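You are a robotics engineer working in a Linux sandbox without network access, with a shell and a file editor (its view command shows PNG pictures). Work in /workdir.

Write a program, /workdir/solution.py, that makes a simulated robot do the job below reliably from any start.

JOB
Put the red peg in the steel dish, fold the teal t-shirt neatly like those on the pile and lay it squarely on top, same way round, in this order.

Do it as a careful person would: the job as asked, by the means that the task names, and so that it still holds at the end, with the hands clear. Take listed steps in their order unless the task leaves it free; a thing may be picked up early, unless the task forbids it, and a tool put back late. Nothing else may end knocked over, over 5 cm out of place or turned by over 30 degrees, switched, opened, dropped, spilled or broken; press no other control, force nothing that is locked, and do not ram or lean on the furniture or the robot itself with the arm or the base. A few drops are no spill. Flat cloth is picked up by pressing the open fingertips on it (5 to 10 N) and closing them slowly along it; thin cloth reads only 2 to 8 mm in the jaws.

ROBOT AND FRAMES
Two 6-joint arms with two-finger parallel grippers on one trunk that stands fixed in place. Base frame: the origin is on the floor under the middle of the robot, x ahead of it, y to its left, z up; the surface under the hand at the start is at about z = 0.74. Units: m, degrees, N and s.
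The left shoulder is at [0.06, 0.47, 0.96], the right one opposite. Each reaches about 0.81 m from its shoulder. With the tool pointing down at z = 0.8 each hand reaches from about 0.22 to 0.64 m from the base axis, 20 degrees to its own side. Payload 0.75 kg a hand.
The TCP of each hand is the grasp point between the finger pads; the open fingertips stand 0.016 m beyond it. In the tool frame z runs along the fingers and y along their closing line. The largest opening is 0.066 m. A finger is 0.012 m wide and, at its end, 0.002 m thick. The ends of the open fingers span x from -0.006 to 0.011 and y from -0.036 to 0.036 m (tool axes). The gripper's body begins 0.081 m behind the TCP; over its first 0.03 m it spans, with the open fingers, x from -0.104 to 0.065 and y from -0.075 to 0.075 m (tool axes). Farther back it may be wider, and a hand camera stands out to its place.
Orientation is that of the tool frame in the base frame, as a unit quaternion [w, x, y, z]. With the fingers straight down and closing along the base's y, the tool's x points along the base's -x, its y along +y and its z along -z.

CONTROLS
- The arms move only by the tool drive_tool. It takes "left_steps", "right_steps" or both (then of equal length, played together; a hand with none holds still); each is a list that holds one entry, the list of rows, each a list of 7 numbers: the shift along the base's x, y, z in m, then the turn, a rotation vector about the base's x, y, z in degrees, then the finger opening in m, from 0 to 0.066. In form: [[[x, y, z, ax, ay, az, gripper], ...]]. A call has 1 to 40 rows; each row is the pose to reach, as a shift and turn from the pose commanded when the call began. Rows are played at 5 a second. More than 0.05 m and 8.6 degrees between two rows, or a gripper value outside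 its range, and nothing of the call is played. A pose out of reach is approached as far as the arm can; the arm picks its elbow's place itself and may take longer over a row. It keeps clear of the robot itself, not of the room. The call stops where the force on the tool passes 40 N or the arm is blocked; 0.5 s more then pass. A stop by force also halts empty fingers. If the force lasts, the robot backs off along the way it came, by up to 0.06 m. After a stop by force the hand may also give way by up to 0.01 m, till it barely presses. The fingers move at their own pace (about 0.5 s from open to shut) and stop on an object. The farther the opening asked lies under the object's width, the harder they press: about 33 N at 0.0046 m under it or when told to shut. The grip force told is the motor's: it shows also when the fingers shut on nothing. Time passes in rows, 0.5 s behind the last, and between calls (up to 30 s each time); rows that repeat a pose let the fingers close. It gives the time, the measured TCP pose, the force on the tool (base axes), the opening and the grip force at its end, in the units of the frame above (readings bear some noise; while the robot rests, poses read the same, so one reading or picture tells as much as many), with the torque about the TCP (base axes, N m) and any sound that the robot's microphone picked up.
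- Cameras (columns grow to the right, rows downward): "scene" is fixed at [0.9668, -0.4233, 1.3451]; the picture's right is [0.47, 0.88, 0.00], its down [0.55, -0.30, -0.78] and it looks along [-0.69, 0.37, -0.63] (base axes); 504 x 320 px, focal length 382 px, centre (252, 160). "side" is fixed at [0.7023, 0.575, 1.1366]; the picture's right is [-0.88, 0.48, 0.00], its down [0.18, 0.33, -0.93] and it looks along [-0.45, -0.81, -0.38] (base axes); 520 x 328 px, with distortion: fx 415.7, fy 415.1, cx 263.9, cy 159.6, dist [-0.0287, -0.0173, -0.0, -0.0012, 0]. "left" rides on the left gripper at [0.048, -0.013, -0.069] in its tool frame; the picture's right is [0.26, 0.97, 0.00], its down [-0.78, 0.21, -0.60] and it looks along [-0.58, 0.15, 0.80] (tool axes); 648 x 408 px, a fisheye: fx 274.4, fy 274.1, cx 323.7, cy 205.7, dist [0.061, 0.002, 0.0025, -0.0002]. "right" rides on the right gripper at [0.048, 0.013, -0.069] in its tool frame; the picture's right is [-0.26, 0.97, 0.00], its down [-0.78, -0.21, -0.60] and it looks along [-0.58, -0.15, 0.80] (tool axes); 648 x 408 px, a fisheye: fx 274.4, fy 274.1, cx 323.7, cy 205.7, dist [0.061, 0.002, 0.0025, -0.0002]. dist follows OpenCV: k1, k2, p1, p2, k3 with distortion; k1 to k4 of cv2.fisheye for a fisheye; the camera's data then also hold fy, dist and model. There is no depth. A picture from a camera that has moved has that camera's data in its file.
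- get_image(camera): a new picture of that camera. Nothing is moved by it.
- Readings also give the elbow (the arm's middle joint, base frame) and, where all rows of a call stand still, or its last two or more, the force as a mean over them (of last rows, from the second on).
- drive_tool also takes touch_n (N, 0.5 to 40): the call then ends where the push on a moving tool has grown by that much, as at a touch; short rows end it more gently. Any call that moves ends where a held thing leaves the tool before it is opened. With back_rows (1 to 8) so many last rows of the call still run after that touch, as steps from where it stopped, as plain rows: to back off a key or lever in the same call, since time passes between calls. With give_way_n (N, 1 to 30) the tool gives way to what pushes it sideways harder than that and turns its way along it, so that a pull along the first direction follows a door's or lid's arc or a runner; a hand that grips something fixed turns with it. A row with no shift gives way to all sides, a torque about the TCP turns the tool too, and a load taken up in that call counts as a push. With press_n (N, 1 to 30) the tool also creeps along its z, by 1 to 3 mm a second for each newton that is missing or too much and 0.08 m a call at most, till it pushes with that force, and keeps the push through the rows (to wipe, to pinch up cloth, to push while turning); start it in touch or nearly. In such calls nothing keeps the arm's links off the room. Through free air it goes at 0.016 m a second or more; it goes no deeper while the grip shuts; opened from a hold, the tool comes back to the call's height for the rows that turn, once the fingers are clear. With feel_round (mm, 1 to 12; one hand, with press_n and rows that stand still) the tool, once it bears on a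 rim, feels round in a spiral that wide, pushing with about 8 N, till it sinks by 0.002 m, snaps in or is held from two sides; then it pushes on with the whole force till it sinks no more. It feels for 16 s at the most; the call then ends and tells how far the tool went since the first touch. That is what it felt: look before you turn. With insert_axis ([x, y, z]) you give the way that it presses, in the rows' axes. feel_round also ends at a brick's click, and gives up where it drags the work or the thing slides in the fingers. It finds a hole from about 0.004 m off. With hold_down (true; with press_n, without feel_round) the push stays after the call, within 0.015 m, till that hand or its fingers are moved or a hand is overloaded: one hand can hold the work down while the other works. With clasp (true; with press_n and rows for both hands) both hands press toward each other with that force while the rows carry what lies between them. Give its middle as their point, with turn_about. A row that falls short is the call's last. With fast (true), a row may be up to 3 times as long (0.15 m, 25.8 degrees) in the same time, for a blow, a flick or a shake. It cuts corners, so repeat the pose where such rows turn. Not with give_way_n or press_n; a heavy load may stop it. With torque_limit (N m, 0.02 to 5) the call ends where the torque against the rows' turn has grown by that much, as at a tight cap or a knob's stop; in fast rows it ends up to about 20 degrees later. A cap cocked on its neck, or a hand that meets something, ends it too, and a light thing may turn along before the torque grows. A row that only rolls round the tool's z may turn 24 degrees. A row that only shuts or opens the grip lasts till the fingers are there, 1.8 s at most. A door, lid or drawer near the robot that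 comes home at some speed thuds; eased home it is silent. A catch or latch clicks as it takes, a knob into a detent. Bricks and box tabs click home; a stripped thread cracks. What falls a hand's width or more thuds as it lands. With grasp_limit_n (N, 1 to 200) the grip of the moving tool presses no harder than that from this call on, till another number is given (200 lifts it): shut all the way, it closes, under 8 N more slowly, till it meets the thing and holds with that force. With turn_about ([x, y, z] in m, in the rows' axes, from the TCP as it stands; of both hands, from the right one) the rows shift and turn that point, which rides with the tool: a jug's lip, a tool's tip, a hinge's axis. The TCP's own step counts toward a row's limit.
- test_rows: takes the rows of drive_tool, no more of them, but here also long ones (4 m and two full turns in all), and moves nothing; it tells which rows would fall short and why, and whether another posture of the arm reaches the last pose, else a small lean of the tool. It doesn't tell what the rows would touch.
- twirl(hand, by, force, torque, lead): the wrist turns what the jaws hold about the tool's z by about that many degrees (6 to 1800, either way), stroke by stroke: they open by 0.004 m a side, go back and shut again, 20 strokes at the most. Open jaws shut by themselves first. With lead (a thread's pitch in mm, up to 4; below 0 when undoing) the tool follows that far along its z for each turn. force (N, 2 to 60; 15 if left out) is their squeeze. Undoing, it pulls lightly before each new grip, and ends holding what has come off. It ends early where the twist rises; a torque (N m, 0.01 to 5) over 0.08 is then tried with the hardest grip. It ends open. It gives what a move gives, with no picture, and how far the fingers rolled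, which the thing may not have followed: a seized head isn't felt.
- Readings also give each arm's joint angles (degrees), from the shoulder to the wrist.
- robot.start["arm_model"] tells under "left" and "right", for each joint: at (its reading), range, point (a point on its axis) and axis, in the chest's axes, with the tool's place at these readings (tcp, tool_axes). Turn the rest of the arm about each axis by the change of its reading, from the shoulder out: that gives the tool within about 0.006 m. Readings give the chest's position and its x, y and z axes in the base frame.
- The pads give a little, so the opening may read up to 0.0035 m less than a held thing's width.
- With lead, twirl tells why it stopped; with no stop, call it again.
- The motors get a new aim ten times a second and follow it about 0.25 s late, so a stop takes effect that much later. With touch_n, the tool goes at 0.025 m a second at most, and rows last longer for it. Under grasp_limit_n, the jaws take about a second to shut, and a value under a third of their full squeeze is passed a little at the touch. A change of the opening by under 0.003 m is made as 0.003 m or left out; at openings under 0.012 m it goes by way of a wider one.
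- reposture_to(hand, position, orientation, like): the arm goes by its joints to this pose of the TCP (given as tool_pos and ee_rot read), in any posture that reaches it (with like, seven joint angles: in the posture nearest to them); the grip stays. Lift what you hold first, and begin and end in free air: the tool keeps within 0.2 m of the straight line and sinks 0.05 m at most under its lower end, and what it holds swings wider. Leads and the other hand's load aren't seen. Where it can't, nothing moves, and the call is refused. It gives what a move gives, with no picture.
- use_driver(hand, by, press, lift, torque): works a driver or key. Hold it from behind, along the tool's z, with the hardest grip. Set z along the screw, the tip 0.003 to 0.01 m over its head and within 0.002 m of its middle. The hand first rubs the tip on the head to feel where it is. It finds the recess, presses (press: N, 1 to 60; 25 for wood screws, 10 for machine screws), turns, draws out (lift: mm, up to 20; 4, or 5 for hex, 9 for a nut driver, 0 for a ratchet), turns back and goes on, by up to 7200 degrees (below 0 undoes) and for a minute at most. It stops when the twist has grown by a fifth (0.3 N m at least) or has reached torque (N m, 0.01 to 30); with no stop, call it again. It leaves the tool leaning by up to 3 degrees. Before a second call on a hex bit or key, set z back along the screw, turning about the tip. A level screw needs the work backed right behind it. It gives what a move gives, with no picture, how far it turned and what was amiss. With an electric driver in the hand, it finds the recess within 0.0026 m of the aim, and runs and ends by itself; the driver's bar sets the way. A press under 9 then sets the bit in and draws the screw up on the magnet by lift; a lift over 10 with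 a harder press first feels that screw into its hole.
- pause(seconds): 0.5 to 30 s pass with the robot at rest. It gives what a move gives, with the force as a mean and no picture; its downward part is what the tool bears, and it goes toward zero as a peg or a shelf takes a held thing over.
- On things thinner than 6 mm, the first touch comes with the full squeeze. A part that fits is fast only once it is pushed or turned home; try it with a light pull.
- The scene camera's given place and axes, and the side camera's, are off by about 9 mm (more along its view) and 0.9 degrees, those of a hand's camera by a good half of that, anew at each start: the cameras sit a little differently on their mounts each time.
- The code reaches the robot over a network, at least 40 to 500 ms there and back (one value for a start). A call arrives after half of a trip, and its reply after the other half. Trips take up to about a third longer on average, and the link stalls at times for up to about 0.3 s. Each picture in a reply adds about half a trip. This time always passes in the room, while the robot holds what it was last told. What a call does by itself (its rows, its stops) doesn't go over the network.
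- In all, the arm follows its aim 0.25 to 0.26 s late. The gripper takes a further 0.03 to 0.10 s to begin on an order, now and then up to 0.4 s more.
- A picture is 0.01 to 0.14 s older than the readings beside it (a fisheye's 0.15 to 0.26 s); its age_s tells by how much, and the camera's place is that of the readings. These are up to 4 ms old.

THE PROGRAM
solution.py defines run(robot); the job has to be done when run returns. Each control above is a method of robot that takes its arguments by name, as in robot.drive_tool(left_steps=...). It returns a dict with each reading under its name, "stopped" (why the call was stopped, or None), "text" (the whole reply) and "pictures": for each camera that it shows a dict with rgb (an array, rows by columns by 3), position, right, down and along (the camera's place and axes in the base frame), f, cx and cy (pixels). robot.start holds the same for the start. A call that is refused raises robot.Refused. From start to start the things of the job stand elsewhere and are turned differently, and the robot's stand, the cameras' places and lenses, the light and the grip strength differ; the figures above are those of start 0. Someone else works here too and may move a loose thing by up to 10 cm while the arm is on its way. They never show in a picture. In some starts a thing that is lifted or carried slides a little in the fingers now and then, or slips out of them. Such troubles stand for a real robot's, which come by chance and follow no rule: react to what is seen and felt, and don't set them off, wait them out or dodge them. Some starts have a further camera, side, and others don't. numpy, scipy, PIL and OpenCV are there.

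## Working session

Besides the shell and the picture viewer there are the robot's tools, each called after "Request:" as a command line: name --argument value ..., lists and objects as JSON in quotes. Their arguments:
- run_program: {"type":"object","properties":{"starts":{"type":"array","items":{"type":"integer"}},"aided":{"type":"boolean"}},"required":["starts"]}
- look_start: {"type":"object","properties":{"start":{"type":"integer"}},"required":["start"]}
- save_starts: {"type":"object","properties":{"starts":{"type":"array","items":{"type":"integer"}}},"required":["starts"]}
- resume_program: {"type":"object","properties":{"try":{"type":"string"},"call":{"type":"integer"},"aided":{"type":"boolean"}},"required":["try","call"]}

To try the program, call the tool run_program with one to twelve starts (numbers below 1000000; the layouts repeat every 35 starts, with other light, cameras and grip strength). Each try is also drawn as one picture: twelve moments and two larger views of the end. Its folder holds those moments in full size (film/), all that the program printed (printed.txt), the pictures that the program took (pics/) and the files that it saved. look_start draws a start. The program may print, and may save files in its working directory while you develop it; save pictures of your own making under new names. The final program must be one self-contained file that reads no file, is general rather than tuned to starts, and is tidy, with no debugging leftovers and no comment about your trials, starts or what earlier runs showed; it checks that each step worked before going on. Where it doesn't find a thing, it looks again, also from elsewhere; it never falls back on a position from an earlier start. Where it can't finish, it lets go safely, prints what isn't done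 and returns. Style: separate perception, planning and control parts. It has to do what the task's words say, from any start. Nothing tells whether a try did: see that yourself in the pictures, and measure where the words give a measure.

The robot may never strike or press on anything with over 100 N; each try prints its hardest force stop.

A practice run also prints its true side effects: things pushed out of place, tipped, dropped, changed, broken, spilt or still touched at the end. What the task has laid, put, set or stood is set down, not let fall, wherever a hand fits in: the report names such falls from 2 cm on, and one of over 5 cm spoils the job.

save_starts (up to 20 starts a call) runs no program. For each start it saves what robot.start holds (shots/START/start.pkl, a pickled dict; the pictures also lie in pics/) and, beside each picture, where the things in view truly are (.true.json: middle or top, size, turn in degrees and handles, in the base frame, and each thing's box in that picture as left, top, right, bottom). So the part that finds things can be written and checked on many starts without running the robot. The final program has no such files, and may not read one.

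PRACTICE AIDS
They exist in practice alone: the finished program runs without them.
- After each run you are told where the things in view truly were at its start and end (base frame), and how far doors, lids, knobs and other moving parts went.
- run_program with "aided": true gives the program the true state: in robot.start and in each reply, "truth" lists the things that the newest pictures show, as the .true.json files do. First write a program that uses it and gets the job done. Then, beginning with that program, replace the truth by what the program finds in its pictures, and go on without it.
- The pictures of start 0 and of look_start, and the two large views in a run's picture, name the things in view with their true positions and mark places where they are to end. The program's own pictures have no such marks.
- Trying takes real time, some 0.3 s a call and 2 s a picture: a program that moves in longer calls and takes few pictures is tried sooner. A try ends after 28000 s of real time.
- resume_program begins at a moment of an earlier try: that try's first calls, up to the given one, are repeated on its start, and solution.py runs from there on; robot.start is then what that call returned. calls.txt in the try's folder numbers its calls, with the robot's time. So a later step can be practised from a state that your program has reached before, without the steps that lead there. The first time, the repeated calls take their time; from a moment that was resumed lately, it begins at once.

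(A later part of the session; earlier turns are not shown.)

```bash
cd /workdir && cat src/40_job.py
```

```text
# ======================================================================================
# The job
# ======================================================================================

V = {}


class Job:
    def __init__(self, robot):
        self.rig = Rig(robot)
        self.shirt = self.pile = self.peg = self.dish = None

    # ---- Looking round ----

    def get_bearings(self):
        rig = self.rig
        tag('cal')
        views = [rig.view(hand, rig.robot.start) for hand in HANDS]
        for left, right in ((((0.32, 0.20), 0.27, 0, 0), ((0.30, -0.15), 0.27, 0, 0)),
                            (((0.50, 0.22), 0.20, 0, 12), ((0.48, -0.14), 0.20, 20, 15)),
                            (((0.50, 0.27), 0.16, -80, 20), ((0.45, -0.10), 0.18, 80, 25)),
                            (((0.30, 0.30), 0.17, -60, 10), ((0.31, -0.05), 0.17, 60, 15))):
            views += rig.look({"left": hand_pose(*left), "right": hand_pose(*right)})
        for hand in HANDS:
            rig[hand].eye.mount = find_mount([view for view in views if view.eye is rig[hand].eye])
        self.shirt, quality = calibrate(views, [rig[hand].eye for hand in HANDS])
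        show(self.shirt, quality)
        tag('side')
        views = [view for view in views if view.eye is rig["right"].eye]
        near = []
        for spot, yaw in (((0.33, -0.38), 80), ((0.40, -0.33), 0)):
            near += rig.look({"right": look_pose("right", spot, yaw, 0.32)})
        self.pile = find_pile(near + views[:2], self.shirt.scale)
        self.dish = find_dish(near + views)
        self.peg = find_peg(near + views, self.pile)
        report(self)

    # ---- The peg ----

    def pick_peg(self):
        rig = self.rig
        tag('peg')
        peg, yaw = self.peg, wrap(self.peg.angle - 20, 180) + 20
        for height in (0.12, 0.05, 0.05, 0.05):
            views = rig.look({"right": reaching_pose("right", peg.origin, height, tool_axes(yaw), OPEN)})
            expected, peg = peg, find_peg(views, self.pile, peg.origin)
            if peg is None:
                rig.rise(["right"], 0.1)
                peg = find_peg(rig.look({"right": look_pose("right", expected.origin, -40, 0.2)}) + rig.look({"right": look_pose("right", expected.origin, 60, 0.2)}), self.pile, expected.origin)
                log('  PEG AGAIN', peg and peg.origin)
                yaw = wrap(peg.angle - 20, 180) + 20
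                rig.go({"right": reaching_pose("right", peg.origin, 0.12, tool_axes(yaw), OPEN)})
                continue
            yaw = wrap(peg.angle - 20, 180) + 20 if height > 0.1 else yaw + wrap(peg.angle - yaw, 180)
            if height < 0.1 and np.linalg.norm(peg.origin - expected.origin) < 0.015:
                break
        grip = reaching_pose("right", peg.origin, 0.003, tool_axes(yaw), 0.04)
        rig.move({"right": raised(grip, 0.025)})
        rig.move({"right": grip}, step=0.01, trust=0.0)
        rig.move({"right": [grip._replace(opening=0.0)] * 3}, trust=0.0)
        held_at = rig["right"].tip[2] - TABLE
        rig.rise(["right"], 0.10)
        return held_at

    def put_peg_in_dish(self):
        rig = self.rig
        held_at = self.pick_peg()
        tag('dish')
        views = rig.look({"right": look_pose("right", self.dish.origin + [-0.07, 0.13], 0, 0.14, 0.0)})
        self.dish = find_dish(views, self.dish.origin) or self.dish
        log('  dish score', find_dish.score); report(self)
        yaw = wrap(self.dish.angle + 45, 180) - 45
        down = reaching_pose("right", self.dish.origin, held_at + 0.006, tool_axes(yaw))
        rig.go({"right": raised(down, 0.07)})
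        rig.view("right")
        rig.move({"right": down}, step=0.012, trust=0.0)
        rig.move({"right": [down._replace(opening=0.028)] * 3}, trust=0.0)
        rig.rise(["right"], 0.07)
        views = rig.look({"right": look_pose("right", self.dish.origin, yaw, 0.2)})
        self.peg, self.dish = find_peg(views, self.pile, self.dish.origin, TABLE + 0.004), find_dish(views, self.dish.origin)
        report(self)

    # ---- The shirt ----

    def find_shirt(self, name):
        tag(name)
        frame, first, last = self.shirt.frame, self.shirt.outline[:, 0].min(), self.shirt.outline[:, 0].max()
        views = self.rig.look({"left": look_pose("left", frame(max(last - 0.11, first + 0.28), 0.015), frame.angle - 90),
                               "right": look_pose("right", frame(first + 0.025, 0.015), frame.angle - 90)})
        self.shirt, quality = search(views, self.shirt)
        show(self.shirt, quality)
        return views

    def slide(self, goal, spots, yaws, splay=0.0):
        paths = slide_paths(self.shirt.frame, goal, {hand: np.array(spot) for hand, spot in spots.items()}, yaws, 0.006 + self.shirt.thickness ** 2 * 8, splay)
        self.rig.go({hand: raised(path[0], 0.1) for hand, path in paths.items()})
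        self.rig.press_along(paths, V.get('sf', 6))
        self.rig.rise(HANDS, 0.06)
        self.shirt = self.shirt.but(goal)

    def pinch(self, places, name, lean=0.0, sweep=0.015, tilts={}):
        """Pinch the shirt's edge at places (point, inward angle, facing, bite); gives the grips and local frames."""
        rig, grips, frames = self.rig, {}, {}

        def grip_in(hand, frame, extra):
            point, inward, facing, bite = places[hand]
            return EdgeGrip(hand, frame(*point), frame.angle + inward, facing, bite + extra, tilts.get(hand, 0.0), 0.0, lean, sweep)

        hands = list(places)
        for extra in (0.0, 0.006, 0.012):
            tag(name + ' hover')
            hover = {hand: grip_in(hand, frames.get(hand, self.shirt.frame), extra).at_edge(0.045 + self.shirt.thickness)
                     ._replace(opening=OPEN) for hand in hands}
            for hand, view in zip(hands, rig.look(hover)):
                frames[hand] = align([view], self.shirt, places[hand][0], 0.015, 0.003)[0].frame
                grips[hand] = grip_in(hand, frames[hand], extra)
                log('  local', hand, ((frames[hand](*places[hand][0]) - self.shirt.frame(*places[hand][0])) * 1000).round())
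            rig.move({hand: grips[hand].at_edge(0.02 + self.shirt.thickness) for hand in hands})
            rig.press_along({hand: [grips[hand].at_edge(0.006 + self.shirt.thickness / 5, shut) for shut in np.linspace(0, 1, 9)]
                             for hand in hands}, V.get('hf', 7) if name == 'half' else 7)
            tag(name + ' pinch'); [rig.view(hand) for hand in hands]
            hands = [hand for hand in hands if not rig.holds_cloth(hand)]
            if not hands:
                return grips, frames
            log('  MISSED', hands)
            rig.rise(hands, 0.04, 0.02)
        raise GiveUp("the cloth does not stay in the fingers")

    def fold_side(self, side, name):
        rig, k = self.rig, self.shirt.scale
        halves = np.array([V.get('hw', 0.07), V.get('sw', 0.092)])
        crease = Frame((0, side * (halves[0] + 0.013)), side * bearing([self.shirt.length, halves[1] - halves[0]]))
        bite = V.get('bite', 0.036)
        places = {"left": ((0.30 * k, side * 0.237 * k), -side * 90, -side, V.get('bl', bite)),
                  "right": ((0.025, side * 0.167 * k), -side * 90, side, bite)}
        grips, frames = self.pinch(places, name)
        paths = {}
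        for hand, grip in grips.items():
            end = frames[hand](*crease(*crease.local(frames[hand].local(grip.spot)) * [1, -1]))
            points = arch(grip.spot, end, V.get('rise', 0.7), (0.008, V.get('z1', 0.018)))
            paths[hand] = grip.carry(points, (0, -V.get('l1', 15)), (0, 2 * crease.angle), (grip.tilt, 0))
        rig.move({hand: path[:6] for hand, path in paths.items()}, step=0.03, trust=0.9)
        rig.move({hand: path[6:] for hand, path in paths.items()}, step=0.03)
        rig.move({hand: release_path(hand, rig[hand].aim, -side * self.shirt.frame.across, V.get('gr', 0.014), V.get('comb', 0.03)) for hand in HANDS})
        self.shirt = self.shirt.but(**{"left" if side > 0 else "right": side * halves})

    def fold_in_half(self):
        rig, shirt = self.rig, self.shirt
        middle = (shirt.folds["left"] + shirt.folds["right"]) / 2
        bite, apart = V.get('hb', 0.023), (shirt.folds["left"][0] - shirt.folds["right"][0]) / 2 - 0.02
        places = {"left": ((0.0, middle[0] + apart + 0.005), 6, 1, bite), "right": ((0.0, middle[0] - apart), 0, -1, bite)}
        splay = np.interp(apart, (0.04, 0.072), (28, 13))
        rig.go({"left": hand_pose(shirt.frame(0.03, middle[0] + apart), 0.17, shirt.frame.angle + 90, -splay),
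                "right": hand_pose(shirt.frame(0.0, -0.19), 0.17, shirt.frame.angle - 90, -splay)})
        grips, frames = self.pinch(places, 'half', lean=V.get('hlean', 5), tilts=dict.fromkeys(HANDS, -splay))
        top = V.get('H', 0.26)
        centre = np.mean([grip.spot for grip in grips.values()], 0)
        pull = -V.get('pull', 0.1) * shirt.frame.along
        spread = V.get('spread', 0.009)
        spots = {hand: grip.spot + side * spread * shirt.frame.across for (hand, grip), side in zip(grips.items(), (1, -1))}
        rig.move({hand: grip.carry(descent(spots[hand] + pull, spots[hand], (top, 0.014), 0.0)[::-1], (grip.lean, 0), 0, grip.tilt)
                  for hand, grip in grips.items()}, step=0.03, trust=0.9)
        tag('half lifted'); scene(rig)
        views = [rig.view(hand) for hand in HANDS]
        drag = top - 0.1 - pull @ shirt.frame.along
        far = (0.44 * shirt.scale, middle[1])
        found, quality = max((align(views, shirt.but(shirt.frame.moved(-drag - more, 0)), far, 0.03, 0.003, radius=0.11, swivel=2)
                              for more in (-0.03, 0, 0.03)), key=lambda pair: pair[1])
        show(found, quality); log('  dragged', shirt.frame.local(found.frame.origin).round(3), 'guess', round(drag, 3), 'far', found.frame(*far).round(3))
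        frame = found.frame.moved(0, (found.folds["left"][1] + found.folds["right"][1]) / 2)
        twist = wrap(frame.angle - shirt.frame.angle)
        land = V.get('land', 0.402) * shirt.scale
        paths = {}
        for (hand, grip), side in zip(grips.items(), (1, -1)):
            end = frame(land - bite, side * (np.linalg.norm(grip.spot - centre) + spread))
            points = descent(spots[hand] + pull, end, (top, V.get('hz', 0.028)), V.get('sag', 0.4))
            paths[hand] = grip.carry(points, (0, -V.get('hl', 10)), (0, twist + (8 if side > 0 else 0)), grip.tilt)
        rig.move(paths, step=0.03)
        rig.move({hand: release_path(hand, rig[hand].aim, frame.along, 0.016, V.get('hcomb', 0.03)) for hand in HANDS})
        rig.go({"left": hand_pose((0.38, 0.22), 0.25, -160), "right": hand_pose((0.42, -0.15), 0.25, -36)})
        self.shirt = Garment(frame, shirt.scale).folded(0.175, 0.235)

    # ---- The pile ----

    def look_at_pile(self, name):
        tag(name)
        seen = self.rig.look({"right": look_pose("right", self.pile.shirt.middle.origin + [0.03, 0], 0, 0.32)})
        found = find_pile(seen, self.shirt.scale, self.pile)
        log('  pile found', bool(found))
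        self.pile = found or self.pile
        report(self)

    def push_pile(self, hand, goal, tilts):
        rig = self.rig
        approach, path = push_path(self.pile, goal, tilts)
        rig.go({hand: raised(approach, 0.11)})
        rig.move({hand: raised(approach, 0.025)}, step=0.03)
        rig.move({hand: approach}, step=0.012, trust=0.3)
        done = 0
        for _ in range(len(path) // 4 + 5):
            if done < len(path) and rig.move({hand: path[done:done + 4]}, trust=0.5):
                done += 4
            elif done < len(path):
                done = max(0, np.argmin([np.linalg.norm(pose.tcp - rig[hand].pose.tcp) for pose in path]) - 1)
        back = path[-1]._replace(tcp=path[-1].tcp + approach.tcp - path[0].tcp)
        rig.move({hand: [back, raised(back, 0.12)]}, step=0.03)
        self.pile = self.pile.at(goal)

    def turn_bundle(self):
        rig, goal = self.rig, Frame(V.get('bc', (0.325, 0.10)), V.get('bh', 150))
        for _ in range(5):
            middle = self.shirt.middle
            angle, shift = wrap(goal.angle - middle.angle), goal.origin - middle.origin
            if abs(angle) < 14 and np.linalg.norm(shift) < 0.022:
                return
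            tag('slide4')
            share = 1 / np.ceil(abs(angle) / V.get('mt', 66))
            angle, direction = angle * share, 85 - angle * share / 2
            spots = spots_abreast(self.shirt, direction)
            self.slide(Frame(middle.origin + share * shift, middle.angle + angle).moved(*-np.mean(list(spots.values()), 0)),
                       spots, dict.fromkeys(HANDS, direction - 90), 14)
            tag('turned')
            views = rig.look({"left": look_pose("left", self.shirt.middle.origin + [0.0, 0.04], -20, 0.25),
                              "right": look_pose("right", self.shirt.middle.origin + [0.0, -0.2], 0, 0.25)})
            self.shirt, quality = search(views, self.shirt.folded(0.175, 0.225), np.linspace(-angle - np.sign(angle) * 8, np.sign(angle) * 12, 25))
            show(self.shirt, quality); log('  middle', self.shirt.middle.origin.round(3))

    def lay_on_pile(self):
        rig = self.rig
        tag('bundle')
        views = rig.look({"left": look_pose("left", self.shirt.middle.origin + [0.02, 0.05], -60, 0.25),
                          "right": look_pose("right", self.pile.shirt.middle.origin + [0.03, -0.03], 60, 0.3)})
        self.shirt, quality = align(views[:1], self.shirt, slack=0.006)
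        show(self.shirt, quality)
        shirt, bite, apart = self.shirt, V.get('pb', 0.044), V.get('pt', 0.055)
        middle = np.interp(np.mean(shirt.folds["waist"]) + 0.05, (0, shirt.length), (shirt.folds["left"] + shirt.folds["right"]) / 2)
        edge = lambda t: (np.interp(t, (-0.1, 0.1), shirt.folds["waist"]), t)
        places = {"left": (edge(middle - apart - 0.004), 0, -1, bite), "right": (edge(middle + apart + 0.004), 0, -1, bite)}
        tilts = {"left": -np.interp(apart, (0.04, 0.062), (34, 28)), "right": np.interp(apart, (0.04, 0.062), (26, 15))}
        rig.go({hand: hand_pose(shirt.frame(*places[hand][0]), 0.17, shirt.frame.angle + 90 * places[hand][2], tilts[hand]) for hand in HANDS})
        grips, frames = self.pinch(places, 'bundle', lean=V.get('plean', 0), sweep=0.02, tilts=tilts)
        goal, level, length = self.pile.shirt.middle, self.pile.top - TABLE + 0.005, shirt.folded_length - bite
        tips = {hand: rig[hand].tip[:2] for hand in HANDS}
        twist, high, hang = wrap(goal.angle + 180 - shirt.frame.angle), level + length + 0.055, V.get('hang', -10)
        centre = np.mean(list(tips.values()), 0)
        half = np.linalg.norm(tips["left"] - centre) + V.get('ps', 0.005)
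        aside = shirt.frame.local(centre)[1] - middle
        log('  grips', [shirt.frame.local(tip).round(3) for tip in tips.values()], 'aside', round(aside, 3), 'length', round(length, 3))

        def carry(points, leans, twists):
            turned = [heading(shirt.frame.angle + angle - 90) for angle in np.linspace(*np.broadcast_to(twists, 2), len(points))]
            return {hand: grip.carry(points + SIDE[hand] * half * lifted(np.array(turned), 0), leans, twists, grip.tilt)
                    for hand, grip in grips.items()}

        apex = centre + V.get('fwd', 0.05) * shirt.frame.along
        rig.move(carry(descent(apex, centre, (high, 0.015), 0.7)[::-1], (grips["left"].lean, hang / 2), 0), step=0.03, trust=0.9)
        tag('hanging'); scene(rig); [rig.view(hand) for hand in HANDS]
        end = goal(bite - shirt.folded_length / 2 - V.get('px', -0.003), -aside / 2)
        start = end + (length + V.get('drag', 0.0)) * goal.along
        rig.move(carry(lifted(np.linspace(apex, start, 9)[[*range(9), 8, 8, 8]], high), (hang / 2, hang), (0, twist)), step=0.02)
        tag('over'); scene(rig); [rig.view(hand) for hand in HANDS]
        paths = carry(descent(start, end, (level + length - V.get('dip', -0.01), level + V.get('pz', 0.024)), V.get('psag', 0.3)), (hang, V.get('pl1', 0)), twist)
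        rig.move({hand: path[:6] for hand, path in paths.items()}, step=0.02)
        tag('laying'); scene(rig)
        rig.move({hand: path[6:] for hand, path in paths.items()}, step=0.02)
        rig.move({hand: release_path(hand, rig[hand].aim, -goal.along, V.get('pg', 0.024), V.get('pcomb', 0.02)) for hand in HANDS})
        tag('on pile')
        rig.go({"left": look_pose("left", goal.origin + [0.03, 0.3], 30, 0.2)})
        rig.look({"right": look_pose("right", goal.origin + [0.01, 0], 0, 0.32)})
        tag('sides')
        rig.look({"left": hand_pose(goal.origin + [0.04, 0.24], 0.12, 90, -15), "right": hand_pose(goal.origin + [0.04, -0.24], 0.12, -90, -15)}); scene(rig)
        for t in rig.shown.get('truth', []):
            if 'shirt' in t['name']: log('  END', t)

    def move_to_pile(self):
        rig = self.rig
        self.turn_bundle()
        rig.go({"left": look_pose("left", self.shirt.middle.origin + [0.02, 0.12], -60, 0.25)})
        self.look_at_pile('pile')
        home = self.pile.shirt.middle
        self.push_pile("right", Frame(V.get('pc', (0.33, -0.14)), home.angle), (20, V.get('t1', 25)))
        self.look_at_pile('pile near')
        self.lay_on_pile()
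        if not V.get('ret'): return
        tag('return')
        near = self.pile.shirt.middle
        rig.go({"right": look_pose("right", near.origin + [0.03, -0.1], 0, 0.3)})
        self.push_pile("left", Frame(near.origin + (home.origin - near.origin) * (-0.205 - near.origin[1]) / (home.origin[1] - near.origin[1]), near.angle), (38, 38))
        rig.go({"left": look_pose("left", (0.35, 0.3))})
        self.push_pile("right", home, (27, 36))
        tag('end')
        rig.rise(["right"], 0.08)
        rig.look({"right": look_pose("right", home.origin + [0.01, 0], 0, 0.32)})
        tag('endside'); rig.look({"right": hand_pose(home.origin + [0.03, 0.22], 0.14, 90, -15)}); scene(rig)

    def do(self):
        self.get_bearings()
        self.put_peg_in_dish()
        tag('slide1')
        self.slide(Frame((0.47, -0.10), 84), {"left": (0.35, 0.06), "right": (0.06, -0.07)}, {"left": -30, "right": 10})
        self.find_shirt('rot')
        self.fold_side(1, 'near')
        self.find_shirt('near')
        tag('slide2')
        self.slide(Frame((0.32, -0.11), 90), {"left": (0.39, -0.03), "right": (0.05, -0.025)}, {"left": -30, "right": 40})
        self.find_shirt('slid')
        self.fold_side(-1, 'far')
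        self.find_shirt('far')
        tag('slide3')
        middle = np.mean([self.shirt.folds["left"][0], self.shirt.folds["right"][0]])
        self.slide(Frame((0.377, -0.095), 54), {"left": (0.415, 0.0), "right": (0.04, middle)}, {"left": 0, "right": 80})
        self.find_shirt('strip')
        self.fold_in_half()
        self.find_shirt('half')
        self.move_to_pile()
```

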